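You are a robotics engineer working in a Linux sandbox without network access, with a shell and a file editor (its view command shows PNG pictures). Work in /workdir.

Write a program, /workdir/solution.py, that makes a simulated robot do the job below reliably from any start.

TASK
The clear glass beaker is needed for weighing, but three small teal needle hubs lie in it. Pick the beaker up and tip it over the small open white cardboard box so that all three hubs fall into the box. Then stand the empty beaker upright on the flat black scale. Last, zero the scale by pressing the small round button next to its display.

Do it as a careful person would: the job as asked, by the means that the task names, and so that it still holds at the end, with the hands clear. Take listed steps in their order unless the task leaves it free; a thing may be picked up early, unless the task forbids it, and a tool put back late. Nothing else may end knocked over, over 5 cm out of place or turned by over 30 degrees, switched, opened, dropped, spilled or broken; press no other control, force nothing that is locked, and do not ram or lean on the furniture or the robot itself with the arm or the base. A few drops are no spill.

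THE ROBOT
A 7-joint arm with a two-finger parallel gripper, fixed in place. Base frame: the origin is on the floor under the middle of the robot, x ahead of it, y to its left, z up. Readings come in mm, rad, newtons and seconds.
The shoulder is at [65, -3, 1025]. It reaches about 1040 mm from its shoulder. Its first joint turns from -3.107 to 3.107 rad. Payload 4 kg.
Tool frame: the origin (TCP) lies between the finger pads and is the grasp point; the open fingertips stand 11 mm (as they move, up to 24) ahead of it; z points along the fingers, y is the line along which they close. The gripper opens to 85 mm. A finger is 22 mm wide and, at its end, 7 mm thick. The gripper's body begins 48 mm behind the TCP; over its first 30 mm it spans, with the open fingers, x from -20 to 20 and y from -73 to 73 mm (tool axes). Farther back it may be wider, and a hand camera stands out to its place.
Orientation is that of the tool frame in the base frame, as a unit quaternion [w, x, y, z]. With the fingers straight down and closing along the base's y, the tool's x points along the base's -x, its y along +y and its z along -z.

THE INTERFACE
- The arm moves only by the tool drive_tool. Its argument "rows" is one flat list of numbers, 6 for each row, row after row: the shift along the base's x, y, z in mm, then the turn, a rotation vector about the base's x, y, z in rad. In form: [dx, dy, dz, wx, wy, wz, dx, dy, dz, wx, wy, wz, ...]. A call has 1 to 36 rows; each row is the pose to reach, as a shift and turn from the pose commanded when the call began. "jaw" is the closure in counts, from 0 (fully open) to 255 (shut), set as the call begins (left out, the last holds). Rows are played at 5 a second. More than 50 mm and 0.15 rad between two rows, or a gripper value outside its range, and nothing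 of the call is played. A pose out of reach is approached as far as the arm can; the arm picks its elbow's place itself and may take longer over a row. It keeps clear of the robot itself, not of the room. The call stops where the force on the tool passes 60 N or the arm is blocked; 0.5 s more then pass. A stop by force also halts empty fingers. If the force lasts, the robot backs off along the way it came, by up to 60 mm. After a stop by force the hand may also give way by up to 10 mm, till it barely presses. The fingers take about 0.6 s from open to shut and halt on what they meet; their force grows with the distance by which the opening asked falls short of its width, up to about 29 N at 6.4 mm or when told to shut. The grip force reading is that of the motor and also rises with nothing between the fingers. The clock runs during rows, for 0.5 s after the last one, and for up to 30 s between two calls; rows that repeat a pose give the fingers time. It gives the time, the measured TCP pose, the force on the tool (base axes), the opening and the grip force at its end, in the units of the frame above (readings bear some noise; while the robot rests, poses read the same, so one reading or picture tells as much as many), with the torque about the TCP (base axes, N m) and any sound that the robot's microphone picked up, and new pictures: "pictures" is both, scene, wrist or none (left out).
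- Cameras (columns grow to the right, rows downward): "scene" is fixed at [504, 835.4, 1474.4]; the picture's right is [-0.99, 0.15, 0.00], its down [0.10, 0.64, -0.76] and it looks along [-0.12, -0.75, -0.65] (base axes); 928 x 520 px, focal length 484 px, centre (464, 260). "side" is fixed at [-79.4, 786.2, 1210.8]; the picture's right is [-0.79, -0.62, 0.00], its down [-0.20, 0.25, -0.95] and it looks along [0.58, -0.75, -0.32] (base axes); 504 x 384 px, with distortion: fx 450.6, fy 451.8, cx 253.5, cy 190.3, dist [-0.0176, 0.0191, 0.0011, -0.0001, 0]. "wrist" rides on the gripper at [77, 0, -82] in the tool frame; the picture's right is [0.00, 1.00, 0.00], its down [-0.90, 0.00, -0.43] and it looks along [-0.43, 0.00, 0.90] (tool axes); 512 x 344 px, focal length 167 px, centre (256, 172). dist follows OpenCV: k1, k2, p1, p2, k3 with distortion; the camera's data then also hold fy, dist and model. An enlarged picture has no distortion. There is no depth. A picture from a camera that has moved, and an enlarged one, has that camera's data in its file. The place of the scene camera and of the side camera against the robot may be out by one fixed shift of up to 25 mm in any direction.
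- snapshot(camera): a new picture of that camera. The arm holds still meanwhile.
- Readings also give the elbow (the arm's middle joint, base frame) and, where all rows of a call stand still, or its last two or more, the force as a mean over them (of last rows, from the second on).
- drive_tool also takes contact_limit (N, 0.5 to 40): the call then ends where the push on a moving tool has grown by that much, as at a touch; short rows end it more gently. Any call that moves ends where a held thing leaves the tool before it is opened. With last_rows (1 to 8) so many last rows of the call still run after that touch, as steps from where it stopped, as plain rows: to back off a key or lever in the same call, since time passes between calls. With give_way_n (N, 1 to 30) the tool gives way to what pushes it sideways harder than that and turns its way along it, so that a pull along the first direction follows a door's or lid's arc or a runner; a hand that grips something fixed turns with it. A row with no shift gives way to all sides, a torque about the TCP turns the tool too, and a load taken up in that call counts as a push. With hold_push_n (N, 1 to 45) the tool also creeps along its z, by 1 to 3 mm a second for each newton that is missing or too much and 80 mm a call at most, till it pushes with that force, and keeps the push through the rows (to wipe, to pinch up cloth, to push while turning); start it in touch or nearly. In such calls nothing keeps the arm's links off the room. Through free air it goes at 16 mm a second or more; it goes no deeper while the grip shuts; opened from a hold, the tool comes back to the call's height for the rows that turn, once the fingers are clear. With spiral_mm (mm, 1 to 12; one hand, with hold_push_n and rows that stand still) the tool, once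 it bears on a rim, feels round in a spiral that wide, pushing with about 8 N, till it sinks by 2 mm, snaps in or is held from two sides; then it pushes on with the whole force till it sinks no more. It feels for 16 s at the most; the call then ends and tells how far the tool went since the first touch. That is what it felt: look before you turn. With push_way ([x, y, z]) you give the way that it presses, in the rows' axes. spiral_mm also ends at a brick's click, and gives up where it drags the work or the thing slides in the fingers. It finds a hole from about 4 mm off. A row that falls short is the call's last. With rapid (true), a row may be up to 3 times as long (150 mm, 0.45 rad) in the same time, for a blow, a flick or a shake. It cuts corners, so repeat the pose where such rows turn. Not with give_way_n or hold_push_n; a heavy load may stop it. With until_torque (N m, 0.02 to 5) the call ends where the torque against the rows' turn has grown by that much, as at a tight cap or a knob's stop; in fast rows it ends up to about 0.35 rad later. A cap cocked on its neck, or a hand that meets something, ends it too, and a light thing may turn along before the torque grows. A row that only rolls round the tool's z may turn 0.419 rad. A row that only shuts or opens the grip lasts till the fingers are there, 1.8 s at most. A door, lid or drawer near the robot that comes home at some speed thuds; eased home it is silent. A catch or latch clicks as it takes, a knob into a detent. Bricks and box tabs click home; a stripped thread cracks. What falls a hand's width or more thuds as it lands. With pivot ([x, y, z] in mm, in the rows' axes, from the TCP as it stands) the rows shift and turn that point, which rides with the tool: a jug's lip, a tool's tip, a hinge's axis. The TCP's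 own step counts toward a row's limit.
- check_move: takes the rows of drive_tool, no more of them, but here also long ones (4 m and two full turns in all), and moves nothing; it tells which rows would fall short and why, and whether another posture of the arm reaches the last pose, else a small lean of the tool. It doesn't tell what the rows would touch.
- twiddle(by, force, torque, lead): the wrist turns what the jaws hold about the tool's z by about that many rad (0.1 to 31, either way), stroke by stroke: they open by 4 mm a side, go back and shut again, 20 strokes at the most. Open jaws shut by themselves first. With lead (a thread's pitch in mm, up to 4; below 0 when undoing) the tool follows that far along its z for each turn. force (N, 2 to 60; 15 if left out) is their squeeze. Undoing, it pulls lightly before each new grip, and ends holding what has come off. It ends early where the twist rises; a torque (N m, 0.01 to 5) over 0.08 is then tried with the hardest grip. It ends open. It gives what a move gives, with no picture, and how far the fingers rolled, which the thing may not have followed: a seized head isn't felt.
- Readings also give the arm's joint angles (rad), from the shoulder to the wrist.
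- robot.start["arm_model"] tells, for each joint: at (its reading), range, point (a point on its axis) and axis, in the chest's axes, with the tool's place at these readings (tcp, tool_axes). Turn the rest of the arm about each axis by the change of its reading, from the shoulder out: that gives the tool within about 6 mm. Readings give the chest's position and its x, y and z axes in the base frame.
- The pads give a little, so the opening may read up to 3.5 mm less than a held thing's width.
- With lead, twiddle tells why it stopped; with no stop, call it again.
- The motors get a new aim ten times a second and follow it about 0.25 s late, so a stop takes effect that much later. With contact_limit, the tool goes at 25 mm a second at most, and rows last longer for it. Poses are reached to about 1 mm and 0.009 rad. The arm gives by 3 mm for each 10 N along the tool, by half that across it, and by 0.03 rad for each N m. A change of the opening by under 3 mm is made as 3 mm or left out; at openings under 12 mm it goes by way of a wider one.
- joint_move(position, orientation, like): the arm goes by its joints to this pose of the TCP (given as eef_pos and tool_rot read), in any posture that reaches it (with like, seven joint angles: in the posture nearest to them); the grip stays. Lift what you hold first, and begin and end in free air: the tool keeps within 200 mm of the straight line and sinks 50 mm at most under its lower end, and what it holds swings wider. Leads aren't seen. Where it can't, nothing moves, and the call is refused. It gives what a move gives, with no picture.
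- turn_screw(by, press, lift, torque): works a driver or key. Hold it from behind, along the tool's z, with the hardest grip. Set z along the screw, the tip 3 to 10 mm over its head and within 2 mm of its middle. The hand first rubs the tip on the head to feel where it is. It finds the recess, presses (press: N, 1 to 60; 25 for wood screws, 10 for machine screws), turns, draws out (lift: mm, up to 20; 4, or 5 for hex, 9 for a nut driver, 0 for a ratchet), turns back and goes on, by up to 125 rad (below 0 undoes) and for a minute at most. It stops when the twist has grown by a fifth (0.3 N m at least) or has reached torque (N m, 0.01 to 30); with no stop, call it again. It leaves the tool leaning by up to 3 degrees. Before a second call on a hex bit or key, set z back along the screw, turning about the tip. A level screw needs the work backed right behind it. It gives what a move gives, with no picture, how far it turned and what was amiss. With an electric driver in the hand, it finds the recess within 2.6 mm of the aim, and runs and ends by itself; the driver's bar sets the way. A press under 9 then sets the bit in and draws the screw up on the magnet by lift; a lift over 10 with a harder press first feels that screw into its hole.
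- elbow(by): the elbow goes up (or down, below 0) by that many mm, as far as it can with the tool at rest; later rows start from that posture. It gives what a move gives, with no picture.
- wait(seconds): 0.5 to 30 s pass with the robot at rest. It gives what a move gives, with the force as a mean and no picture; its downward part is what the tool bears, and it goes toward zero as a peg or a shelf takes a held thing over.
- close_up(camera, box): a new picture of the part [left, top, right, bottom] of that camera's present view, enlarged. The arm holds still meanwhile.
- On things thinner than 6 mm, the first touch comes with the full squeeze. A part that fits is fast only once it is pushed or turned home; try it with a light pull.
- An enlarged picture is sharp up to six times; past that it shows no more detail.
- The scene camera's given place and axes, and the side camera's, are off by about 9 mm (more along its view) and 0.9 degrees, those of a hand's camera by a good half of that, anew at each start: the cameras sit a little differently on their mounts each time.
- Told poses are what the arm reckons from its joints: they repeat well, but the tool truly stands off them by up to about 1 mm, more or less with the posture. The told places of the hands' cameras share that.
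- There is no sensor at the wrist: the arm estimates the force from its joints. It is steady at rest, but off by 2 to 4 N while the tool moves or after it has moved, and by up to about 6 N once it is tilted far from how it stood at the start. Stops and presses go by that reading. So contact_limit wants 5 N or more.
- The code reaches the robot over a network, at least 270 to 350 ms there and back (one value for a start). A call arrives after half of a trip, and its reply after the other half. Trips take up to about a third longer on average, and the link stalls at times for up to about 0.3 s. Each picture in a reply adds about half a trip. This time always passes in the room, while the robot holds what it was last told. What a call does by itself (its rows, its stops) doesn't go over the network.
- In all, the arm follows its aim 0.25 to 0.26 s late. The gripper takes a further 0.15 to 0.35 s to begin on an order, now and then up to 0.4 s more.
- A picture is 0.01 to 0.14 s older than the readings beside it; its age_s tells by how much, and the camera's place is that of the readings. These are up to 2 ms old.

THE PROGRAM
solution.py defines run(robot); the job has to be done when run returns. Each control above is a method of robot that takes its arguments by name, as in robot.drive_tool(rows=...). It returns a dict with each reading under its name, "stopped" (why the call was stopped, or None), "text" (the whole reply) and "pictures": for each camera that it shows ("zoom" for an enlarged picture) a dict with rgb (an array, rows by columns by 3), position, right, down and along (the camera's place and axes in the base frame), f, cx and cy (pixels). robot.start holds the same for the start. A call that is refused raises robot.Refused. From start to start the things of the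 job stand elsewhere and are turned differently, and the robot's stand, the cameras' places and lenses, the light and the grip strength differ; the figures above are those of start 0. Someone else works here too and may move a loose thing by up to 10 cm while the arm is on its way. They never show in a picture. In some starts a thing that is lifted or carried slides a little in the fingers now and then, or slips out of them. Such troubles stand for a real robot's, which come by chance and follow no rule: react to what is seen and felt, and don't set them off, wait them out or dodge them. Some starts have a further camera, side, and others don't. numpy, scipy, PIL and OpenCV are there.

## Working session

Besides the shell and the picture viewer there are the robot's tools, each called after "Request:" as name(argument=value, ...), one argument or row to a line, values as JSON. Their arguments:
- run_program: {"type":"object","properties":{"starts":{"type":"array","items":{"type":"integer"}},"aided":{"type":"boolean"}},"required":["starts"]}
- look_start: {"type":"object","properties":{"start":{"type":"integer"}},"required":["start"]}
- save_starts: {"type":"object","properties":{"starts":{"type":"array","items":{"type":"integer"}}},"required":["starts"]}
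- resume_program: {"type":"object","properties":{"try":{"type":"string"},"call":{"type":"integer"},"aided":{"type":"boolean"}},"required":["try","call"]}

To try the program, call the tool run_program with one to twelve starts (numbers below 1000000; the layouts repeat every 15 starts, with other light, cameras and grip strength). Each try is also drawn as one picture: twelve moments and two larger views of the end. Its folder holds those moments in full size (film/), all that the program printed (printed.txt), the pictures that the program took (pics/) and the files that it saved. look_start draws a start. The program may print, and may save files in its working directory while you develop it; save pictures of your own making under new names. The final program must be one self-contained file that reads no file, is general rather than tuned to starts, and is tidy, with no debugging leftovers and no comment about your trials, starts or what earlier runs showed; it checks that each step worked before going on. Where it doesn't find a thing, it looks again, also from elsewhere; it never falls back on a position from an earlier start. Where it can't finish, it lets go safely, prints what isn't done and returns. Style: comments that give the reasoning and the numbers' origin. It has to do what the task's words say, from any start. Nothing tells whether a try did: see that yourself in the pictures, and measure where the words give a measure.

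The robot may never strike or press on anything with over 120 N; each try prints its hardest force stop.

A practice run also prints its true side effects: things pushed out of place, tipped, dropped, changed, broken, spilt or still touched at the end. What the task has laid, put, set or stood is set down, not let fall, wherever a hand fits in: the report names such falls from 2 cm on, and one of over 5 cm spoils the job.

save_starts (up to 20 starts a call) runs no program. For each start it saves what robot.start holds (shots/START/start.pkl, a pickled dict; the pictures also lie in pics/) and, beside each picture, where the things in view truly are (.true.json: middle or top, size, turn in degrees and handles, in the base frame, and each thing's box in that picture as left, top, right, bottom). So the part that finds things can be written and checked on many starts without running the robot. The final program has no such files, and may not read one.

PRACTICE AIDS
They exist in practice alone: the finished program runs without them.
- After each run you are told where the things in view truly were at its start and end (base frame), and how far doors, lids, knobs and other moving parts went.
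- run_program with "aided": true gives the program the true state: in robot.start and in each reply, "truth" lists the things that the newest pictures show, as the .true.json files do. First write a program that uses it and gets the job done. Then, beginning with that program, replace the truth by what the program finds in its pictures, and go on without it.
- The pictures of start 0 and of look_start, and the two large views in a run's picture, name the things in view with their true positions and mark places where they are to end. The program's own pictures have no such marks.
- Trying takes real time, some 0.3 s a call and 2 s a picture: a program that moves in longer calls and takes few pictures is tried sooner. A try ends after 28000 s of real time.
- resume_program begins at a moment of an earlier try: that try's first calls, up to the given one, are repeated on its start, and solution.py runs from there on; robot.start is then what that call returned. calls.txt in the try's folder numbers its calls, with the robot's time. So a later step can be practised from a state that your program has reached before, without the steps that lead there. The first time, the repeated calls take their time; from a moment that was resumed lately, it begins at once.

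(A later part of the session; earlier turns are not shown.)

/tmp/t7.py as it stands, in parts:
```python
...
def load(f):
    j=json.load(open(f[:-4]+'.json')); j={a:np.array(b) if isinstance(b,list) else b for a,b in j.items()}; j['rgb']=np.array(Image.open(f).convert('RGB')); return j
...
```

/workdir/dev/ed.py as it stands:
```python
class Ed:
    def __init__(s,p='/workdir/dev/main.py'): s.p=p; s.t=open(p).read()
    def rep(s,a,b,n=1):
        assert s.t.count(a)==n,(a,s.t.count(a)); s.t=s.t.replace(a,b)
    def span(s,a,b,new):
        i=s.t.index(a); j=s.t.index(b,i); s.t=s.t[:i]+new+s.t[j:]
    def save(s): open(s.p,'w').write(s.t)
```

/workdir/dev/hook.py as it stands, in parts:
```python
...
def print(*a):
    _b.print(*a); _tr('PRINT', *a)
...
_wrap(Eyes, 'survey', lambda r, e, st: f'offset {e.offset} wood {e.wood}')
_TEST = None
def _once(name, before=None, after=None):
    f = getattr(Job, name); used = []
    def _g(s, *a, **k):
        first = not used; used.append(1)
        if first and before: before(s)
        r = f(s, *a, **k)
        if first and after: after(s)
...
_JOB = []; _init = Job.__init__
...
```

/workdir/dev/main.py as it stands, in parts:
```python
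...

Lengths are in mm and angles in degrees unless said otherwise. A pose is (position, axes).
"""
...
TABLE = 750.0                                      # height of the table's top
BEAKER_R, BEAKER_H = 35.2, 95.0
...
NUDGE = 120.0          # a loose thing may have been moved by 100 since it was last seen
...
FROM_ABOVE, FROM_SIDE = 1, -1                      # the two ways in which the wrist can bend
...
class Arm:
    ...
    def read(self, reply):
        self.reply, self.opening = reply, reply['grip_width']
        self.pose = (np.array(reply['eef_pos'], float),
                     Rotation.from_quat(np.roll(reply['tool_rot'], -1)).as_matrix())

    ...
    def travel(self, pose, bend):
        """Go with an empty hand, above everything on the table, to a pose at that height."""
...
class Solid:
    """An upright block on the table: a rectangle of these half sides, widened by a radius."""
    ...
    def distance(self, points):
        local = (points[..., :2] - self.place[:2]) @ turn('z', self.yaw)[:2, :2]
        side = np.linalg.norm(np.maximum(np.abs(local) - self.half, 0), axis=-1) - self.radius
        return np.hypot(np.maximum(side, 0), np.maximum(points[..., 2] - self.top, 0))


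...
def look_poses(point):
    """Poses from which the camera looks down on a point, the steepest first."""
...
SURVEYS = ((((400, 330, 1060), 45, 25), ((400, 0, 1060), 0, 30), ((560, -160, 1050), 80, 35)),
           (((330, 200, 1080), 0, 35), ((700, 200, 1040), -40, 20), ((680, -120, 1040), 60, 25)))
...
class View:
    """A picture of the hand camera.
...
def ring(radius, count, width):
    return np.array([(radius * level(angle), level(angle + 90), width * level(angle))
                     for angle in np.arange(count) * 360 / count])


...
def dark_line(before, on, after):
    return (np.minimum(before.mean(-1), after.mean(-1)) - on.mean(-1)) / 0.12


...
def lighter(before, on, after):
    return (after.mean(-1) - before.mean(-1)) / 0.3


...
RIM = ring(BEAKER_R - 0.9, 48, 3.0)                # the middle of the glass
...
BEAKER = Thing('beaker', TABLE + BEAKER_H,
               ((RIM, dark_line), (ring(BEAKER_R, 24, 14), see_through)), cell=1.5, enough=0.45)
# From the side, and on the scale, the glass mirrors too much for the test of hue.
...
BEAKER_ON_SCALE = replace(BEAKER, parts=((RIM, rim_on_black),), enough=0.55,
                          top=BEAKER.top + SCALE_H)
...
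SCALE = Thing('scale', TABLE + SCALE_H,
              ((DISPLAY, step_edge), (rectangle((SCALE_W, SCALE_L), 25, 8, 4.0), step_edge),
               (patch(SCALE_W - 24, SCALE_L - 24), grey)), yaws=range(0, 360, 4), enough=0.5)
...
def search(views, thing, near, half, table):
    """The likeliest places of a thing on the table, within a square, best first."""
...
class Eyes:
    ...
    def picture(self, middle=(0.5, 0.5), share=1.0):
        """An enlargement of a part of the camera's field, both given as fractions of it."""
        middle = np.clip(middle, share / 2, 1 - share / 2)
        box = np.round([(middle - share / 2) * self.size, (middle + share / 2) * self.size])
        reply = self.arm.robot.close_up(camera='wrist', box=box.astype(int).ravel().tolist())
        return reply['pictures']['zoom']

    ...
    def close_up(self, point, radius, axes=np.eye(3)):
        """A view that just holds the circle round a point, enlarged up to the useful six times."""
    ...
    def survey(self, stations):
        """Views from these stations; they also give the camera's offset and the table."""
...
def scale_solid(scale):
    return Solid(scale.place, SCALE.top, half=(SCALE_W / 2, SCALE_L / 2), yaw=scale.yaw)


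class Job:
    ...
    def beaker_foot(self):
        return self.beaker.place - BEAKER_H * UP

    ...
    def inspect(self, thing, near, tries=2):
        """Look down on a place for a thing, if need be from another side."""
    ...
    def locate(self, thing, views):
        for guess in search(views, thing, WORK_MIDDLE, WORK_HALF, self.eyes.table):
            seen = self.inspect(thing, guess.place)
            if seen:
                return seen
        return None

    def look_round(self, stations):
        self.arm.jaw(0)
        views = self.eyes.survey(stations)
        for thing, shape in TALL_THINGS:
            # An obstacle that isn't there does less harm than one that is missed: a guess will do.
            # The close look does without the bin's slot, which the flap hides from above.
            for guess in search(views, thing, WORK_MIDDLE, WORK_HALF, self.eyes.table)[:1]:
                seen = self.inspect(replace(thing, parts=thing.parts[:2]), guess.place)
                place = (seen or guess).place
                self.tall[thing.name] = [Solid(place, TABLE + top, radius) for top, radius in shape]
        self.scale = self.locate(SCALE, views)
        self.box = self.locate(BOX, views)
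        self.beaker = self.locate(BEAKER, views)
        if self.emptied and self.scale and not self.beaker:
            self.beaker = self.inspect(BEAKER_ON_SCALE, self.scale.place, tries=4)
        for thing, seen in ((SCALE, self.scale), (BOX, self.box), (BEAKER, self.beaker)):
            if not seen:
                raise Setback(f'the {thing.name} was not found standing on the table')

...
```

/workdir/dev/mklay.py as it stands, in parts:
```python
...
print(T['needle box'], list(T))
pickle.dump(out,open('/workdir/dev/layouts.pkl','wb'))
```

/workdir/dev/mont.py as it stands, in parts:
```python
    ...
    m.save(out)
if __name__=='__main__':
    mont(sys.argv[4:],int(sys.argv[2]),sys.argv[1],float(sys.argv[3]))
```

```bash
cd /workdir && python3 - <<'E'
import sys; sys.path.insert(0,'dev')
from ed import Ed
e=Ed()
e.rep('''        if top - self.reply['elbow'][2] > 25:      # a drift of about 25 degrees
            self.read(self.robot.elbow(by=float(top - self.reply['elbow'][2])))
''','''        sag = top - self.reply['elbow'][2]
        if sag > 15:                               # a drift of about 20 degrees
            self.read(self.robot.elbow(by=float(sag)))
''')
e.save()
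E
grep -E "^confirm.*beaker" runs/029_start424/trace.txt runs/029_start8/trace.txt | cut -c1-150
python3 - <<'E'
import pickle,cv2,numpy as np,re
ims=[]
for d in ('029_start424','029_start8'):
    L=pickle.load(open(f'/workdir/runs/{d}/log.pkl','rb')); t=open(f'/workdir/runs/{d}/trace.txt').read()
    for m in re.finditer(r'^confirm \[(\d+)\] beaker (NONE|.*score (\S+))',t,re.M):
        if m[2]=='NONE' or float(m[3])<0.62:
            im=cv2.resize(np.ascontiguousarray(L[int(m[1])]['pic']['rgb'][...,::-1]),(600,403)); cv2.putText(im,f'{d} {m[1]} {m[3]}',(5,20),0,.6,(0,0,255),2); ims.append(im)
while len(ims)%3: ims.append(ims[0]*0)
cv2.imwrite('/tmp/a.png',np.vstack([np.hstack(ims[k:k+3]) for k in range(0,len(ims),3)]))
E
```

```text
runs/029_start424/trace.txt:confirm [10] beaker [412.3   5.7 845. ] yaw -11.1 score 0.51 err [-0.7  2.7]
runs/029_start424/trace.txt:confirm [11] beaker [412.9   4.1 845. ] yaw 1.3 score 0.80 err [-0.1  1.1]
runs/029_start424/trace.txt:confirm [12] beaker [412.6   5.1 845. ] yaw -1.4 score 0.82 err [-0.4  2.1]
runs/029_start424/trace.txt:confirm [13] beaker [413.3   3.8 845. ] yaw 5.4 score 0.67 err [0.3 0.8]
runs/029_start424/trace.txt:confirm [26] beaker [414.9   3.9 845. ] yaw -11.0 score 0.47 err [-0.1  1.9]
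runs/029_start424/trace.txt:confirm [27] beaker [415.2   2.5 845. ] yaw 1.0 score 0.81 err [0.2 0.5]
runs/029_start424/trace.txt:confirm [28] beaker [415.    3.6 845. ] yaw -4.0 score 0.83 err [-0.   1.6]
runs/029_start424/trace.txt:confirm [29] beaker [415.1   2.2 845. ] yaw 9.6 score 0.71 err [0.1 0.2]
runs/029_start424/trace.txt:confirm [53] beaker [445.6 124.9 845. ] yaw -11.6 score 0.61 err [-1.4  1.9]
runs/029_start424/trace.txt:confirm [54] beaker [445.8 123.7 845. ] yaw 5.8 score 0.88 err [-1.2  0.7]
runs/029_start424/trace.txt:confirm [55] beaker NONE at [445.8 123.7 845. ]
runs/029_start424/trace.txt:confirm [66] beaker [412.3 167.8 845. ] yaw -11.8 score 0.54 err [-1.7  1.8]
runs/029_start424/trace.txt:confirm [67] beaker [413.3 166.5 845. ] yaw -2.5 score 0.95 err [-0.7  0.5]
runs/029_start424/trace.txt:confirm [68] beaker [413.1 167.2 845. ] yaw -0.1 score 0.80 err [-0.9  1.2]
runs/029_start424/trace.txt:confirm [69] beaker [413.9 166.4 845. ] yaw 7.9 score 0.68 err [-0.1  0.4]
runs/029_start424/trace.txt:confirm [77] beaker [414.  428.6 863. ] yaw 0.6 score 0.81 err [-2.  -0.4]
runs/029_start8/trace.txt:confirm [10] beaker [539.3  70.6 845. ] yaw 16.1 score 0.50 err [-1.7  0.6]
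runs/029_start8/trace.txt:confirm [11] beaker [539.8  70.8 845. ] yaw 0.0 score 0.91 err [-1.2  0.8]
runs/029_start8/trace.txt:confirm [12] beaker [539.3  71.1 845. ] yaw -0.0 score 0.88 err [-1.7  1.1]
runs/029_start8/trace.txt:confirm [13] beaker [539.9  70.1 845. ] yaw -7.4 score 0.71 err [-1.1  0.1]
runs/029_start8/trace.txt:confirm [30] beaker [414.6 429.9 863. ] yaw -0.0 score 0.83 err [-1.4 -0.1]
```

View /tmp/a.png

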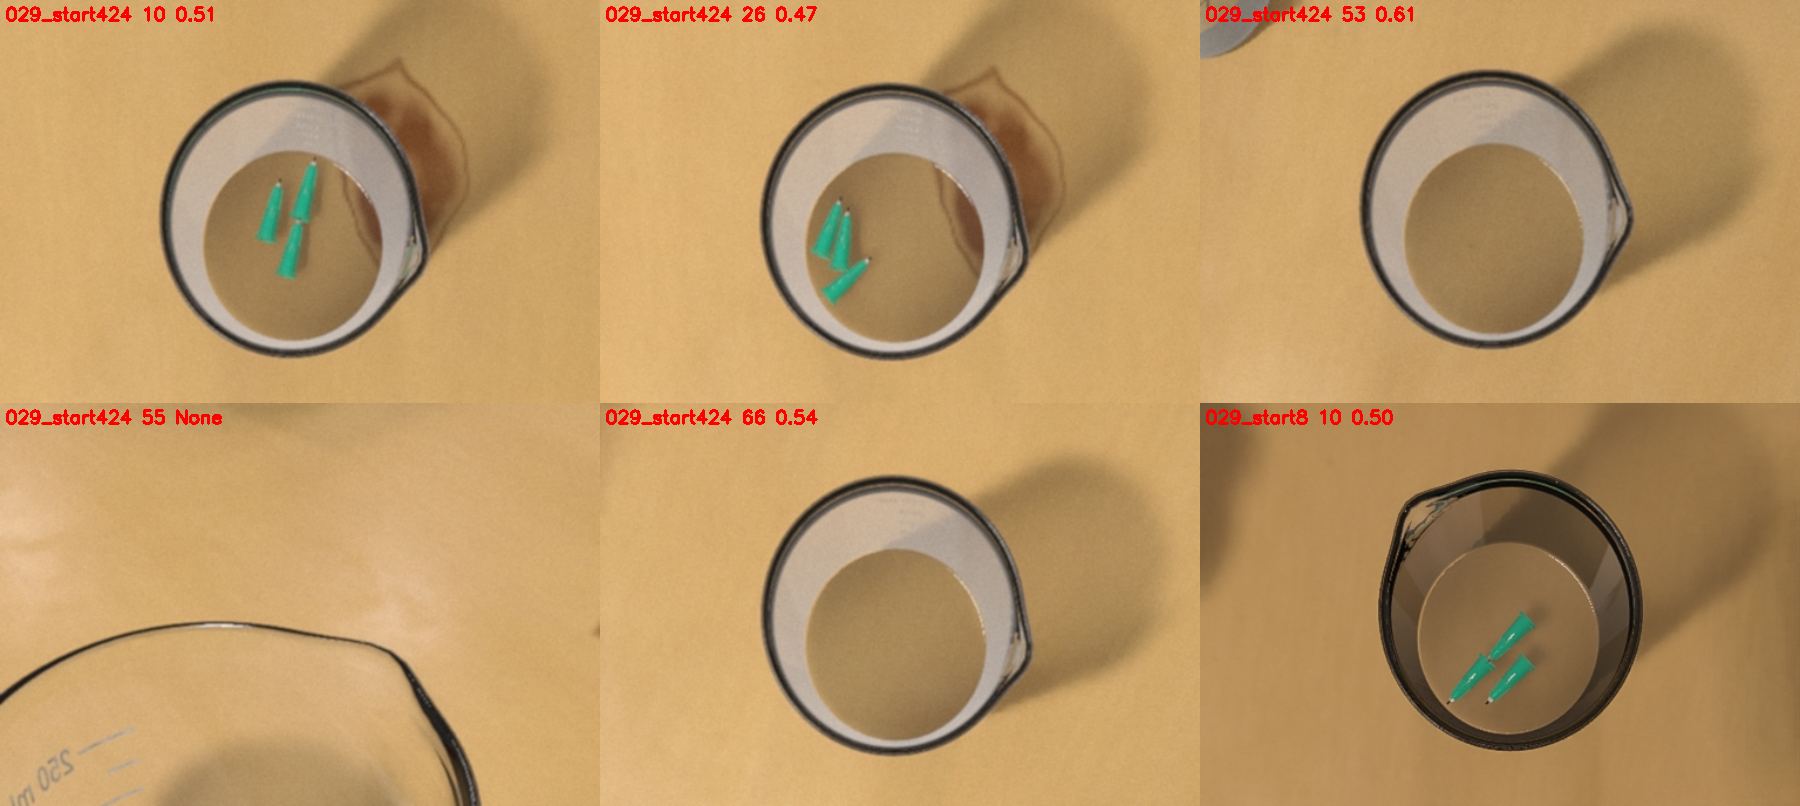

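```bash
cd /workdir && ls runs/*/log.pkl | wc -l; cat > /tmp/p6.py <<'E'
import sys; sys.path.insert(0,'/workdir/dev')
import pickle,cv2,numpy as np,re,glob,os
from main import *
from multiprocessing import Pool
TAB=Solid(np.array([620,150.]),TABLE,0,np.array([900,900.]))
def rim_out(before,on,after): return np.maximum(dark_line(before,on,after), np.minimum(lighter(on,on,after)*0.5, 1+dark_line(before,on,after)*2))
VAR={'now':BEAKER,
 'r31':replace(BEAKER,parts=((RIM,dark_line),(ring(31,24,18),see_through))),
 'r29':replace(BEAKER,parts=((RIM,dark_line),(ring(28,24,20),see_through))),
 'wide':replace(BEAKER,parts=((ring(BEAKER_R-0.9,48,4.5),dark_line),(ring(28,24,20),see_through))),
 'rim':replace(BEAKER,parts=((RIM,dark_line),))}
def one(d):
    try: L=pickle.load(open(d+'/log.pkl','rb')); t=open(d+'/trace.txt').read()
    except Exception as e: return []
    out=[]
    for m in re.finditer(r'^confirm \[(\d+)\] (\w+) \[ *(\S+) +(\S+) +(\S+) *\].*score (\S+)',t,re.M):
        l=L[int(m[1])]
        if 'look_round' not in l['tag'] or 'wood' not in l: continue
        place=np.array([float(m[3]),float(m[4]),845.])
        if m[2]=='beaker' and float(m[5])>850: continue
        f=l['pic']['f']; v=View(l['pic'],l['width'],l['offset'],l['wood'],max(.6,.4*f/np.linalg.norm(place-l['pic']['position'])))
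        sc=[]
        for k,th in VAR.items():
            r=search([v],replace(th,enough=0),place,12 if m[2]=='beaker' else 45,TAB); sc.append(r[0].score if r else 0)
        out.append((m[2],os.path.basename(d),int(m[1]),sc))
    return out
if __name__=='__main__':
    R=sum(Pool(4).map(one,sorted(glob.glob('/workdir/runs/*_start*'))),[])
    print(list(VAR))
    for name in ('beaker','bin','bottle','scale','box'):
        S=np.array([r[3] for r in R if r[0]==name]); print(name,len(S),'min',S.min(0).round(2),'p10',np.percentile(S,10,axis=0).round(2),'max',S.max(0).round(2))
    for r in sorted([r for r in R if r[0]=='beaker'],key=lambda r:r[3][0])[:10]: print(r[1],r[2],np.round(r[3],2))
E
time python3 /tmp/p6.py; grep -h "search beaker 420" runs/*/trace.txt | python3 -c "
import sys,re
rows=[[float(x) for x in re.findall(r'\], ([0-9.]+)\)',l)] for l in sys.stdin]
rows=[r+[0,0] for r in rows]
print(len(rows)); print(sorted((r[0],r[1]) for r in rows)[:25]); print(sorted((r[1],r[0]) for r in rows)[-10:])"
```

```text
73
['now', 'r31', 'r29', 'wide', 'rim']
beaker 91 min [0.43 0.45 0.39 0.42 0.54] p10 [0.64 0.56 0.48 0.57 0.82] max [0.97 0.95 0.96 1.   0.98]
bin 91 min [0.07 0.07 0.06 0.07 0.16] p10 [0.09 0.07 0.07 0.09 0.17] max [0.14 0.14 0.14 0.14 0.39]
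bottle 90 min [0.04 0.04 0.05 0.05 0.14] p10 [0.05 0.05 0.06 0.07 0.17] max [0.08 0.08 0.1  0.12 0.22]
scale 94 min [0.1  0.1  0.1  0.11 0.1 ] p10 [0.1  0.1  0.1  0.13 0.11] max [0.23 0.2  0.2  0.21 0.33]
box 94 min [0.09 0.08 0.09 0.15 0.22] p10 [0.1  0.1  0.11 0.16 0.23] max [0.17 0.17 0.2  0.25 0.36]
032_start424 10 [0.43 0.65 0.51 0.58 0.82]
033_start424 10 [0.45 0.71 0.53 0.57 0.85]
029_start424 26 [0.47 0.6  0.75 0.75 0.85]
029_start424 10 [0.48 0.69 0.51 0.59 0.88]
029_start8 10 [0.49 0.47 0.5  0.81 0.55]
020_start8 22 [0.5  0.47 0.48 0.65 0.54]
020_start8 10 [0.51 0.45 0.5  0.82 0.56]
020_start8 42 [0.57 0.45 0.52 0.78 0.57]
029_start424 66 [0.63 0.89 0.93 0.96 0.93]
029_start424 53 [0.64 0.91 0.91 0.94 0.91]
94
[(0.12, 0.11), (0.14, 0.11), (0.19, 0), (0.21, 0), (0.21, 0), (0.22, 0), (0.22, 0.13), (0.23, 0), (0.24, 0), (0.25, 0.12), (0.27, 0), (0.27, 0), (0.3, 0.11), (0.3, 0.12), (0.3, 0.12), (0.31, 0), (0.31, 0.18), (0.32, 0), (0.32, 0), (0.32, 0.12), (0.34, 0.15), (0.35, 0), (0.35, 0.11), (0.36, 0), (0.37, 0)]
[(0.15, 0.39), (0.15, 0.48), (0.15, 0.55), (0.15, 0.55), (0.15, 0.56), (0.15, 0.71), (0.16, 0.55), (0.16, 0.56), (0.16, 0.58), (0.18, 0.31)]
real	1m19.548s
user	2m27.366s
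sys	0m3.019s
```

```bash
cd /workdir && grep -h -B1 "beaker NONE at" runs/*/trace.txt | cut -c1-170 | head -40; grep -H "search beaker 420" runs/*/trace.txt | grep -E "\), \(" | cut -c6-150 | tail -40
```

```text
    search beaker 12 [([413.0, 5.0], 0.44)]
confirm [15] beaker NONE at [412.8   5.2 845. ]
--
    search beaker 12 [([413.0, 5.0], 0.44)]
confirm [17] beaker NONE at [412.8   5.2 845. ]
    search beaker 12 [([410.0, 74.0], 0.16)]
confirm [18] beaker NONE at [409.8  74.2 845. ]
--
    search beaker 12 [([413.0, 5.0], 0.43)]
confirm [34] beaker NONE at [412.8   4.7 845. ]
--
    search beaker 12 [([413.0, 6.0], 0.43)]
confirm [36] beaker NONE at [412.8   6.2 845. ]
    search beaker 12 [([410.0, 74.0], 0.15)]
confirm [37] beaker NONE at [409.8  73.7 845. ]
--
    search beaker 12 [([413.0, 5.0], 0.44)]
confirm [53] beaker NONE at [412.8   5.1 845. ]
--
    search beaker 12 [([413.0, 5.0], 0.44)]
confirm [55] beaker NONE at [412.8   5.1 845. ]
    search beaker 12 [([528.0, -8.0], 0.21)]
confirm [56] beaker NONE at [531.3 -11.4 845. ]
--
    search beaker 12 [([471.0, 480.0], 0.33)]
confirm [30] beaker NONE at [466.6 480.4 863. ]
--
    search beaker 12 [([467.0, 486.0], 0.3)]
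confirm [32] beaker NONE at [466.6 480.4 863. ]
--
    search beaker 12 [([475.0, 372.0], 0.34)]
confirm [30] beaker NONE at [469.  375.5 863. ]
--
    search beaker 12 [([473.0, 374.0], 0.46)]
confirm [31] beaker NONE at [469.  375.5 863. ]
--
    search beaker 12 [([467.0, 380.0], 0.37)]
confirm [32] beaker NONE at [469.  375.5 863. ]
--
    search beaker 12 [([420.0, 424.0], 0.32)]
013_start10/trace.txt:    search beaker 420.0 [([431.0, 9.0], 0.62), ([785.0, 132.0], 0.13)]
013_start10/trace.txt:    search beaker 420.0 [([428.0, 14.0], 0.66), ([554.0, 298.0], 0.14), ([372.0, 51.0], 0.12), ([479.0, -32.0], 0.11)]
013_start10/trace.txt:    search beaker 420.0 [([785.0, 132.0], 0.14), ([792.0, 166.0], 0.11)]
013_start5/trace.txt:    search beaker 420.0 [([600.0, 63.0], 0.58), ([659.0, 94.0], 0.16), ([810.0, 87.0], 0.11)]
013_start5/trace.txt:    search beaker 420.0 [([566.0, 454.0], 0.22), ([809.0, 87.0], 0.13)]
013_start6/trace.txt:    search beaker 420.0 [([498.0, -2.0], 0.73), ([785.0, 135.0], 0.13), ([792.0, 100.0], 0.11)]
013_start6/trace.txt:    search beaker 420.0 [([498.0, -3.0], 0.51), ([712.0, 327.0], 0.13), ([870.0, -42.0], 0.13), ([776.0, 172.0], 0.12)]
013_start6/trace.txt:    search beaker 420.0 [([803.0, 105.0], 0.12), ([736.0, -90.0], 0.11), ([750.0, 142.0], 0.11)]
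019_start11/trace.txt:    search beaker 420.0 [([608.0, -15.0], 0.56), ([774.0, 54.0], 0.16), ([784.0, 120.0], 0.12)]
019_start14/trace.txt:    search beaker 420.0 [([680.0, 80.0], 0.56), ([770.0, 90.0], 0.14)]
019_start14/trace.txt:    search beaker 420.0 [([682.0, 80.0], 0.48), ([770.0, 128.0], 0.14)]
019_start214/trace.txt:    search beaker 420.0 [([413.0, 3.0], 0.78), ([737.0, 90.0], 0.14), ([347.0, -6.0], 0.13), ([665.0, 214.0], 0.12)]
019_start305/trace.txt:    search beaker 420.0 [([602.0, 64.0], 0.6), ([810.0, 88.0], 0.12)]
020_start12/trace.txt:    search beaker 420.0 [([473.0, -168.0], 0.54), ([770.0, 48.0], 0.14), ([564.0, -48.0], 0.13), ([785.0, 81.0], 0.12)]
020_start12/trace.txt:    search beaker 420.0 [([470.0, -166.0], 0.48), ([558.0, 201.0], 0.13), ([514.0, -117.0], 0.12), ([766.0, 84.0], 0.12)]
020_start12/trace.txt:    search beaker 420.0 [([474.0, -166.0], 0.48), ([770.0, 48.0], 0.15), ([570.0, -46.0], 0.14), ([785.0, 81.0], 0.13)]
020_start12/trace.txt:    search beaker 420.0 [([468.0, -152.0], 0.5), ([766.0, 84.0], 0.14), ([554.0, 206.0], 0.13), ([414.0, -112.0], 0.12)]
020_start3/trace.txt:    search beaker 420.0 [([581.0, -72.0], 0.54), ([620.0, -16.0], 0.13), ([624.0, -122.0], 0.13)]
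020_start8/trace.txt:    search beaker 420.0 [([539.0, 72.0], 0.59), ([554.0, 26.0], 0.14)]
020_start8/trace.txt:    search beaker 420.0 [([542.0, 70.0], 0.56), ([596.0, 30.0], 0.15), ([556.0, 6.0], 0.13), ([486.0, 30.0], 0.12)]
020_start8/trace.txt:    search beaker 420.0 [([540.0, 72.0], 0.6), ([546.0, 6.0], 0.11)]
027_start4/trace.txt:    search beaker 420.0 [([413.0, 2.0], 0.49), ([740.0, 94.0], 0.12), ([648.0, 290.0], 0.11)]
027_start4/trace.txt:    search beaker 420.0 [([546.0, 46.0], 0.37), ([504.0, 244.0], 0.11)]
027_start4/trace.txt:    search beaker 420.0 [([546.0, 48.0], 0.4), ([742.0, 94.0], 0.11)]
027_start417/trace.txt:    search beaker 420.0 [([518.0, -52.0], 0.3), ([582.0, -42.0], 0.12), ([710.0, 164.0], 0.12), ([371.0, 70.0], 0.11)]
027_start417/trace.txt:    search beaker 420.0 [([524.0, -57.0], 0.34), ([590.0, -58.0], 0.15), ([580.0, -24.0], 0.12)]
027_start417/trace.txt:    search beaker 420.0 [([530.0, -52.0], 0.35), ([824.0, 64.0], 0.11)]
027_start417/trace.txt:    search beaker 420.0 [([524.0, -60.0], 0.39), ([588.0, -40.0], 0.15)]
027_start6/trace.txt:    search beaker 420.0 [([498.0, -2.0], 0.71), ([785.0, 135.0], 0.13)]
029_start14/trace.txt:    search beaker 420.0 [([680.0, 80.0], 0.55), ([772.0, 90.0], 0.15)]
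029_start2/trace.txt:    search beaker 420.0 [([533.0, -81.0], 0.66), ([404.0, -98.0], 0.13), ([782.0, -150.0], 0.12), ([396.0, 86.0], 0.12)]
029_start305/trace.txt:    search beaker 420.0 [([602.0, 64.0], 0.6), ([810.0, 88.0], 0.12)]
029_start424/trace.txt:    search beaker 420.0 [([414.0, 4.0], 0.43), ([737.0, 93.0], 0.12)]
029_start424/trace.txt:    search beaker 420.0 [([418.0, 2.0], 0.3), ([504.0, 244.0], 0.12)]
029_start424/trace.txt:    search beaker 420.0 [([446.0, 123.0], 0.32), ([737.0, 93.0], 0.12)]
029_start424/trace.txt:    search beaker 420.0 [([413.0, 168.0], 0.25), ([504.0, 243.0], 0.12)]
029_start5/trace.txt:    search beaker 420.0 [([600.0, 63.0], 0.59), ([659.0, 94.0], 0.14), ([810.0, 87.0], 0.12)]
029_start8/trace.txt:    search beaker 420.0 [([539.0, 72.0], 0.61), ([554.0, 26.0], 0.14), ([602.0, 44.0], 0.11)]
032_start7/trace.txt:    search beaker 420.0 [([485.0, -142.0], 0.44), ([776.0, 51.0], 0.11)]
033_start424/trace.txt:    search beaker 420.0 [([414.0, 4.0], 0.43), ([737.0, 93.0], 0.12)]
```

```bash
cd /workdir && for s in 10 5 6; do grep -A14 "search beaker 420" runs/013_start$s/trace.txt | grep -E "search beaker|confirm" | cut -c1-150 | tail -14; echo; done
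cp dev/main.py solution.py; cat >> solution.py <<'E'


def run(robot):
    import pickle
    job = Job(robot); views = job.eyes.survey(SURVEYS[0]); e = job.eyes
    scale = job.locate(SCALE, views)
    out = []
    for name, d in (('spool', (400, -298)), ('blister', (505, -136)), ('line', (420, -347))):
        near = scale.place + (*d, 0); near[2] = BEAKER.top
        for pose in list(look_poses(near))[:2]:
            job.arm.travel(pose, FROM_ABOVE)
            v = e.close_up(near, NUDGE + 35)
            r = search([v], replace(BEAKER, enough=0), near, NUDGE, e.table)
            v = e.close_up(r[0].place, 50)
            q = search([v], replace(BEAKER, enough=0), r[0].place, 12, e.table)
            print(name, r[0].place[:2].round(), round(r[0].score, 2), round(q[0].score, 2))
E
```

```text
confirm [28] beaker [426.1  13.1 845. ] yaw -2.8 score 0.84 err [-0.9 -0.9]
    search beaker 420.0 [([785.0, 132.0], 0.14), ([792.0, 166.0], 0.11)]
    search beaker 12 []
confirm [58] beaker NONE at [785. 132. 845.]
    search beaker 120.0 [([820.0, 178.0], 0.14), ([814.0, 140.0], 0.14), ([852.0, 122.0], 0.13), ([876.0, 164.0], 0.13)]
    search beaker 12 [([820.0, 178.0], 0.11)]
confirm [60] beaker NONE at [819.5 178.5 845. ]
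    search beaker 12 [([812.0, 144.0], 0.14)]
confirm [61] beaker NONE at [813.5 139.5 845. ]
    search beaker 12 [([778.0, 140.0], 0.13)]
confirm [62] beaker NONE at [785. 132. 845.]
    search beaker 120.0 [([904.0, 200.0], 0.18), ([790.0, 198.0], 0.15), ([845.0, 160.0], 0.15), ([818.0, 117.0], 0.13)]
    search beaker 12 [([904.0, 206.0], 0.28)]
confirm [64] beaker NONE at [903.5 199.5 845. ]

confirm [28] beaker [598.   69.3 845. ] yaw -7.9 score 0.83 err [-0.   1.3]
    search beaker 420.0 [([566.0, 454.0], 0.22), ([809.0, 87.0], 0.13)]
    search beaker 12 [([557.0, 452.0], 0.27)]
confirm [58] beaker NONE at [566.  454.5 845. ]
    search beaker 120.0 [([558.0, 452.0], 0.34), ([512.0, 387.0], 0.13), ([461.0, 489.0], 0.12), ([532.0, 514.0], 0.12)]
    search beaker 12 [([557.0, 452.0], 0.33)]
confirm [60] beaker NONE at [558.5 451.5 845. ]
    search beaker 12 [([512.0, 387.0], 0.11)]
confirm [61] beaker NONE at [512. 387. 845.]
    search beaker 12 [([554.0, 459.0], 0.33)]
confirm [62] beaker NONE at [566.  454.5 845. ]
    search beaker 120.0 [([554.0, 459.0], 0.38), ([455.0, 334.0], 0.18), ([612.0, 474.0], 0.18), ([488.0, 448.0], 0.18)]
    search beaker 12 [([554.0, 459.0], 0.4)]
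confirm [64] beaker NONE at [554. 459. 845.]

confirm [28] beaker [498.8  -4.8 845. ] yaw 7.8 score 0.95 err [0.8 0.2]
    search beaker 420.0 [([803.0, 105.0], 0.12), ([736.0, -90.0], 0.11), ([750.0, 142.0], 0.11)]
    search beaker 12 []
confirm [58] beaker NONE at [803. 105. 845.]
    search beaker 120.0 [([886.0, 204.0], 0.15), ([816.0, 134.0], 0.14), ([862.0, 102.0], 0.14), ([876.0, 170.0], 0.13)]
    search beaker 12 [([887.0, 202.0], 0.13)]
confirm [60] beaker NONE at [885.5 204.  845. ]
    search beaker 12 [([826.0, 124.0], 0.14)]
confirm [61] beaker NONE at [816.5 133.5 845. ]
    search beaker 12 [([810.0, 112.0], 0.13)]
confirm [62] beaker NONE at [803. 105. 845.]
    search beaker 120.0 [([923.0, 206.0], 0.25), ([796.0, -2.0], 0.18), ([821.0, 114.0], 0.14), ([815.0, 63.0], 0.14)]
    search beaker 12 [([916.0, 207.0], 0.24)]
confirm [64] beaker NONE at [923.  205.5 845. ]
```

Request:
run_program(
  starts=[424,8,11,14],
  aided=true,
)

```text
start 424: the program ran to its end; ended at 64 s after 26 calls; force stops 0; side effects: none; picture: runs/034_start424/film.png
truly, at the start (base frame, mm): lab beaker middle [413.0, 3.0, 797.0], turned 76.0 degrees; needle box middle [733.0, -52.0, 779.0], turned -86.0 degrees; kitchen scale pan top [415.0, 428.0, 768.0], turned 0.0 degrees; kitchen scale tare button middle [470.0, 324.0, 769.0], slid to -0.0 (shut 0.0, open 2.0); alcohol bottle cap middle [500.0, 250.0, 893.0], turned 10.0 degrees
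truly, at the end (base frame, mm): lab beaker middle [413.0, 3.0, 797.0], turned 76.0 degrees; needle box middle [733.0, -52.0, 779.0], turned -86.0 degrees; kitchen scale pan top [415.0, 428.0, 768.0], turned 0.0 degrees; kitchen scale tare button middle [470.0, 324.0, 769.0], slid to -0.0 (shut 0.0, open 2.0); alcohol bottle cap middle [500.0, 250.0, 893.0], turned 10.0 degrees; sharps bin flap middle [636.0, 328.0, 898.0], turned to 150.0 degrees (shut 0.0, open 150.0); sharps bin middle [650.0, 290.0, 817.0], turned 20.0 degrees; alcohol bottle middle [500.0, 250.0, 824.0], turned 10.0 degrees; fishing line spool middle [815.0, 112.0, 760.0], turned 30.0 degrees; brown line middle [835.0, 63.0, 751.0]; offcut end middle [888.0, 80.0, 750.0], turned -82.0 degrees; offcut of line middle [916.0, 89.0, 750.0]; empty blister strip middle [942.0, 162.0, 778.0], turned -9.0 degrees; offcut end middle [935.0, 110.0, 750.0], turned 161.0 degrees; empty blister strip middle [948.0, 163.0, 772.0], turned -98.0 degrees; empty blister strip middle [932.0, 169.0, 753.0], turned -94.0 degrees
truly, parts that move: kitchen scale tare button slides from 0 (shut) to 2 (open) mm: -0 at the start, -0 to -0 on the way, -0 at the end; sharps bin flap turns from 0 (shut) to 150 (open) degrees: 150 at the start, 150 to 150 on the way, 150 at the end
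spool [919. 163.] 0.18 0.17
spool [875. 222.] 0.21 0.25
blister [959. 225.] 0.2 0.23
line [943. 171.] 0.16 0.15
line [877. 158.] 0.18 0.23

start 8: the program ran to its end; ended at 63 s after 26 calls; force stops 0; side effects: none; picture: runs/034_start8/film.png
truly, at the start (base frame, mm): lab beaker middle [541.0, 70.0, 797.0], turned -127.0 degrees; needle box middle [572.0, -84.0, 779.0], turned -160.0 degrees; broken needle hub middle [524.0, 81.0, 756.0], turned -127.0 degrees; broken needle hub middle [526.0, 67.0, 756.0], turned -127.0 degrees; kitchen scale pan top [415.0, 428.0, 768.0], turned 0.0 degrees; kitchen scale tare button middle [470.0, 324.0, 769.0], slid to -0.0 (shut 0.0, open 2.0); alcohol bottle cap middle [500.0, 250.0, 893.0], turned 10.0 degrees; alcohol bottle middle [500.0, 250.0, 824.0], turned 10.0 degrees; sharps bin flap middle [636.0, 328.0, 898.0], turned to 150.0 degrees (shut 0.0, open 150.0); kitchen scale middle [415.0, 410.0, 759.0], turned 0.0 degrees; sharps bin middle [650.0, 290.0, 817.0], turned 20.0 degrees
truly, at the end (base frame, mm): lab beaker middle [541.0, 70.0, 797.0], turned -127.0 degrees; needle box middle [572.0, -84.0, 779.0], turned -160.0 degrees; broken needle hub middle [524.0, 81.0, 756.0], turned -127.0 degrees; broken needle hub middle [526.0, 67.0, 756.0], turned -127.0 degrees; kitchen scale pan top [415.0, 428.0, 768.0], turned 0.0 degrees; kitchen scale tare button middle [470.0, 324.0, 769.0], slid to -0.0 (shut 0.0, open 2.0); alcohol bottle cap middle [500.0, 250.0, 893.0], turned 10.0 degrees; sharps bin flap middle [636.0, 328.0, 898.0], turned to 150.0 degrees (shut 0.0, open 150.0); sharps bin middle [650.0, 290.0, 817.0], turned 20.0 degrees; alcohol bottle middle [500.0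, 250.0, 824.0], turned 10.0 degrees; fishing line spool middle [815.0, 112.0, 760.0], turned 30.0 degrees; empty blister strip middle [942.0, 162.0, 778.0], turned -9.0 degrees; empty blister strip middle [948.0, 163.0, 772.0], turned -98.0 degrees; empty blister strip middle [932.0, 169.0, 753.0], turned -94.0 degrees; empty blister strip middle [944.0, 166.0, 765.0], turned -3.0 degrees; empty blister strip middle [939.0, 169.0, 759.0], turned -99.0 degrees
truly, parts that move: kitchen scale tare button slides from 0 (shut) to 2 (open) mm: -0 at the start, -0 to -0 on the way, -0 at the end; sharps bin flap turns from 0 (shut) to 150 (open) degrees: 150 at the start, 150 to 150 on the way, 150 at the end
spool [919. 163.] 0.18 0.2
spool [877. 223.] 0.25 0.27
blister [978. 265.] 0.24 0.25
line [780.  91.] 0.16 0.14
line [930. 183.] 0.22 0.22

start 11: the program ran to its end; ended at 49 s after 20 calls; force stops 0; side effects: none; picture: runs/034_start11/film.png
truly, at the start (base frame, mm): lab beaker middle [606.0, -16.0, 797.0], turned 57.0 degrees; needle box middle [629.0, -143.0, 779.0], turned -109.0 degrees; kitchen scale pan top [465.0, 378.0, 768.0], turned 0.0 degrees; kitchen scale tare button middle [520.0, 274.0, 769.0], slid to -0.0 (shut 0.0, open 2.0)
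truly, at the end (base frame, mm): lab beaker middle [606.0, -16.0, 797.0], turned 57.0 degrees; needle box middle [629.0, -143.0, 779.0], turned -109.0 degrees; kitchen scale pan top [465.0, 378.0, 768.0], turned 0.0 degrees; kitchen scale tare button middle [520.0, 274.0, 769.0], slid to -0.0 (shut 0.0, open 2.0); alcohol bottle cap middle [550.0, 200.0, 893.0], turned 10.0 degrees; sharps bin flap middle [686.0, 278.0, 898.0], turned to 150.0 degrees (shut 0.0, open 150.0); sharps bin middle [700.0, 240.0, 817.0], turned 20.0 degrees; alcohol bottle middle [550.0, 200.0, 824.0], turned 10.0 degrees; fishing line spool middle [865.0, 62.0, 760.0], turned 30.0 degrees; brown line middle [885.0, 13.0, 751.0]; offcut end middle [938.0, 30.0, 750.0], turned -82.0 degrees; offcut of line middle [966.0, 39.0, 750.0]; empty blister strip middle [992.0, 112.0, 778.0], turned -9.0 degrees; empty blister strip middle [998.0, 113.0, 772.0], turned -98.0 degrees; empty blister strip middle [982.0, 119.0, 753.0], turned -94.0 degrees; empty blister strip middle [989.0, 119.0, 759.0], turned -99.0 degrees
truly, parts that move: kitchen scale tare button slides from 0 (shut) to 2 (open) mm: -0 at the start, -0 to -0 on the way, -0 at the end; sharps bin flap turns from 0 (shut) to 150 (open) degrees: 150 at the start, 150 to 150 on the way, 150 at the end
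spool [930. 178.] 0.21 0.24
blister [1024.  217.] 0.22 0.23
line [845.  25.] 0.17 0.12

start 14: the program ran to its end; ended at 49 s after 20 calls; force stops 0; side effects: none; picture: runs/034_start14/film.png
truly, at the start (base frame, mm): lab beaker middle [683.0, 78.0, 797.0], turned 122.0 degrees; needle box middle [543.0, -43.0, 779.0], turned -102.0 degrees; kitchen scale pan top [465.0, 428.0, 768.0], turned 0.0 degrees; kitchen scale tare button middle [520.0, 324.0, 769.0], slid to -0.0 (shut 0.0, open 2.0); alcohol bottle cap middle [550.0, 250.0, 893.0], turned 10.0 degrees; alcohol bottle middle [550.0, 250.0, 824.0], turned 10.0 degrees; sharps bin flap middle [686.0, 328.0, 898.0], turned to 150.0 degrees (shut 0.0, open 150.0); kitchen scale middle [465.0, 410.0, 759.0], turned 0.0 degrees
truly, at the end (base frame, mm): lab beaker middle [683.0, 78.0, 797.0], turned 122.0 degrees; needle box middle [543.0, -43.0, 779.0], turned -102.0 degrees; kitchen scale pan top [465.0, 428.0, 768.0], turned 0.0 degrees; kitchen scale tare button middle [520.0, 324.0, 769.0], slid to -0.0 (shut 0.0, open 2.0); alcohol bottle cap middle [550.0, 250.0, 893.0], turned 10.0 degrees; sharps bin flap middle [686.0, 328.0, 898.0], turned to 150.0 degrees (shut 0.0, open 150.0); sharps bin middle [700.0, 290.0, 817.0], turned 20.0 degrees; alcohol bottle middle [550.0, 250.0, 824.0], turned 10.0 degrees; fishing line spool middle [865.0, 112.0, 760.0], turned 30.0 degrees; empty blister strip middle [992.0, 162.0, 778.0], turned -9.0 degrees; offcut end middle [985.0, 110.0, 750.0], turned 161.0 degrees; empty blister strip middle [998.0, 163.0, 772.0], turned -98.0 degrees; empty blister strip middle [982.0, 169.0, 753.0], turned -94.0 degrees; empty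 blister strip middle [994.0, 166.0, 765.0], turned -3.0 degrees; empty blister strip middle [989.0, 169.0, 759.0], turned -99.0 degrees
truly, parts that move: kitchen scale tare button slides from 0 (shut) to 2 (open) mm: -0 at the start, -0 to -0 on the way, -0 at the end; sharps bin flap turns from 0 (shut) to 150 (open) degrees: 150 at the start, 150 to 150 on the way, 150 at the end
spool [930. 221.] 0.26 0.22
blister [1020.  276.] 0.22 0.21
line [977. 178.] 0.19 0.2
```

```bash
cd /workdir && python3 - <<'E'
import sys; sys.path.insert(0,'dev')
from ed import Ed
e=Ed()
e.rep("cell=1.5, enough=0.45)","cell=1.5, enough=0.35)")
e.rep('''        if self.emptied and self.scale and not self.beaker:
            self.beaker = self.inspect(BEAKER_ON_SCALE, self.scale.place, tries=4)
''','''        if self.emptied and self.scale:
            # By now the beaker may stand on the scale, where it can pass for one on the table.
            if not self.beaker or scale_solid(self.scale).distance(self.beaker_foot()) < 20:
                self.beaker = self.inspect(BEAKER_ON_SCALE, self.scale.place, tries=4)
''')
e.save()
t=open('dev/hook.py').read()
if 'halt_wide' not in t:
    t=t.replace("_TEST = None\n","""_TEST = None
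_confirm = Eyes.confirm
def halt_wide(e, thing, place):
    if thing.name == 'box' and _JOB[0].pour: e.picture()
    return _confirm(e, thing, place)
Eyes.confirm = halt_wide
""")
open('dev/hook.py','w').write(t)
E
cat dev/main.py dev/hook.py | sed "s/^_TEST = None/_TEST = 'beaker+box'/" > solution.py
```

```text
(no output)
```

Request:
run_program(
  starts=[9,10,13,3],
  aided=true,
)

```text
start 9: the program ran to its end; ended at 410 s after 164 calls; force stops 0; side effects: none; picture: runs/035_start9/film.png
truly, at the start (base frame, mm): lab beaker middle [505.0, -80.0, 797.0], turned 79.0 degrees; needle box middle [639.0, -42.0, 779.0], turned -100.0 degrees; kitchen scale pan top [415.0, 428.0, 768.0], turned 0.0 degrees; kitchen scale tare button middle [470.0, 324.0, 769.0], slid to -0.0 (shut 0.0, open 2.0); alcohol bottle cap middle [500.0, 250.0, 893.0], turned 10.0 degrees; kitchen scale middle [415.0, 410.0, 759.0], turned 0.0 degrees; alcohol bottle middle [500.0, 250.0, 824.0], turned 10.0 degrees
truly, at the end (base frame, mm): lab beaker middle [417.0, 426.0, 815.0], turned 158.0 degrees; needle box middle [640.0, -44.0, 779.0], turned -100.0 degrees; kitchen scale pan top [415.0, 428.0, 768.0], turned 0.0 degrees; kitchen scale tare button middle [470.0, 324.0, 769.0], slid to -0.0 (shut 0.0, open 2.0); alcohol bottle cap middle [500.0, 250.0, 893.0], turned 10.0 degrees; alcohol bottle middle [500.0, 250.0, 824.0], turned 10.0 degrees; kitchen scale middle [415.0, 410.0, 759.0], turned 0.0 degrees; sharps bin flap middle [636.0, 328.0, 898.0], turned to 150.0 degrees (shut 0.0, open 150.0); sharps bin middle [650.0, 290.0, 817.0], turned 20.0 degrees
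truly, parts that move: kitchen scale tare button slides from 0 (shut) to 2 (open) mm: -0 at the start, -0 to 0.8 on the way, -0 at the end; sharps bin flap turns from 0 (shut) to 150 (open) degrees: 150 at the start, 150 to 150 on the way, 150 at the end
Setback: the beaker is not seen where it stood.
Setback: the box is not seen where it stood.
Done: empty the beaker
Done: get all three hubs into the box
Done: stand the beaker on the scale
Done: zero the scale

start 10: the program ran to its end; ended at 283 s after 113 calls; force stops 0; side effects: hub on the floor; hub on the floor; hub on the floor; picture: runs/035_start10/film.png
truly, at the start (base frame, mm): lab beaker middle [431.0, 10.0, 797.0], turned -152.0 degrees; needle box middle [708.0, -10.0, 779.0], turned -84.0 degrees; kitchen scale pan top [465.0, 478.0, 768.0], turned 0.0 degrees; kitchen scale tare button middle [520.0, 374.0, 769.0], slid to -0.0 (shut 0.0, open 2.0); alcohol bottle cap middle [550.0, 300.0, 893.0], turned 10.0 degrees; alcohol bottle middle [550.0, 300.0, 824.0], turned 10.0 degrees; sharps bin flap middle [686.0, 378.0, 898.0], turned to 150.0 degrees (shut 0.0, open 150.0); sharps bin middle [700.0, 340.0, 817.0], turned 20.0 degrees
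truly, at the end (base frame, mm): lab beaker middle [466.0, 481.0, 815.0], turned -82.0 degrees; needle box middle [711.0, -27.0, 779.0], turned -82.0 degrees; kitchen scale pan top [465.0, 478.0, 768.0], turned 0.0 degrees; kitchen scale tare button middle [520.0, 374.0, 769.0], slid to -0.0 (shut 0.0, open 2.0); alcohol bottle cap middle [550.0, 300.0, 893.0], turned 10.0 degrees; alcohol bottle middle [550.0, 300.0, 824.0], turned 10.0 degrees; kitchen scale middle [465.0, 460.0, 759.0], turned 0.0 degrees; sharps bin flap middle [686.0, 378.0, 898.0], turned to 150.0 degrees (shut 0.0, open 150.0); sharps bin middle [700.0, 340.0, 817.0], turned 20.0 degrees
truly, parts that move: kitchen scale tare button slides from 0 (shut) to 2 (open) mm: -0 at the start, -0 to 1.4 on the way, -0 at the end; sharps bin flap turns from 0 (shut) to 150 (open) degrees: 150 at the start, 150 to 150 on the way, 150 at the end
Setback: the beaker is not seen where it stood.
Done: empty the beaker
Not done: get all three hubs into the box
Done: stand the beaker on the scale
Done: zero the scale

start 13: the program ran to its end; ended at 600 s after 225 calls; force stops 0; side effects: none; picture: runs/035_start13/film.png
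truly, at the start (base frame, mm): lab beaker middle [483.0, -138.0, 797.0], turned 170.0 degrees; needle box middle [688.0, -156.0, 779.0], turned 92.0 degrees; kitchen scale pan top [465.0, 378.0, 768.0], turned 0.0 degrees; kitchen scale tare button middle [520.0, 274.0, 769.0], slid to -0.0 (shut 0.0, open 2.0); alcohol bottle cap middle [550.0, 200.0, 893.0], turned 10.0 degrees; alcohol bottle middle [550.0, 200.0, 824.0], turned 10.0 degrees
truly, at the end (base frame, mm): lab beaker middle [469.0, 380.0, 815.0], turned -127.0 degrees; needle box middle [688.0, -156.0, 779.0], turned 92.0 degrees; kitchen scale pan top [465.0, 378.0, 768.0], turned 0.0 degrees; kitchen scale tare button middle [520.0, 274.0, 769.0], slid to -0.0 (shut 0.0, open 2.0); alcohol bottle cap middle [550.0, 200.0, 893.0], turned 10.0 degrees; alcohol bottle middle [550.0, 200.0, 824.0], turned 10.0 degrees; kitchen scale middle [465.0, 360.0, 759.0], turned 0.0 degrees; sharps bin flap middle [686.0, 278.0, 898.0], turned to 150.0 degrees (shut 0.0, open 150.0); sharps bin middle [700.0, 240.0, 817.0], turned 20.0 degrees
truly, parts that move: kitchen scale tare button slides from 0 (shut) to 2 (open) mm: -0 at the start, -0 to 1.4 on the way, -0 at the end; sharps bin flap turns from 0 (shut) to 150 (open) degrees: 150 at the start, 150 to 150 on the way, 150 at the end
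Setback: the beaker is not seen where it stood.
Setback: there is no room to carry the beaker.
Setback: the beaker has slid too far in the fingers.
Setback: the beaker has slid too far in the fingers.
The beaker could not be brought back: a move ended early: stopped in row 2: the held thing left the tool; the commanded pose is now the measured one.
Done: empty the beaker
Done: get all three hubs into the box
Done: stand the beaker on the scale
Done: zero the scale

start 3: the program ran to its end; ended at 399 s after 163 calls; force stops 0; side effects: none; picture: runs/035_start3/film.png
truly, at the start (base frame, mm): lab beaker middle [577.0, -69.0, 797.0], turned -69.0 degrees; needle box middle [547.0, 64.0, 779.0], turned -120.0 degrees; kitchen scale pan top [465.0, 428.0, 768.0], turned 0.0 degrees; kitchen scale tare button middle [520.0, 324.0, 769.0], slid to -0.0 (shut 0.0, open 2.0)
truly, at the end (base frame, mm): lab beaker middle [468.0, 431.0, 815.0], turned -114.0 degrees; needle box middle [547.0, 64.0, 779.0], turned -120.0 degrees; kitchen scale pan top [465.0, 428.0, 768.0], turned 0.0 degrees; kitchen scale tare button middle [520.0, 324.0, 769.0], slid to -0.0 (shut 0.0, open 2.0); alcohol bottle cap middle [550.0, 250.0, 893.0], turned 10.0 degrees; alcohol bottle middle [550.0, 250.0, 824.0], turned 10.0 degrees; kitchen scale middle [465.0, 410.0, 759.0], turned 0.0 degrees; sharps bin flap middle [686.0, 328.0, 898.0], turned to 150.0 degrees (shut 0.0, open 150.0); sharps bin middle [700.0, 290.0, 817.0], turned 20.0 degrees
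truly, parts that move: kitchen scale tare button slides from 0 (shut) to 2 (open) mm: -0 at the start, -0 to 1.2 on the way, -0 at the end; sharps bin flap turns from 0 (shut) to 150 (open) degrees: 150 at the start, 150 to 150 on the way, 150 at the end
Setback: the beaker is not seen where it stood.
Setback: the box is not seen where it stood.
Done: empty the beaker
Done: get all three hubs into the box
Done: stand the beaker on the scale
Done: zero the scale
```

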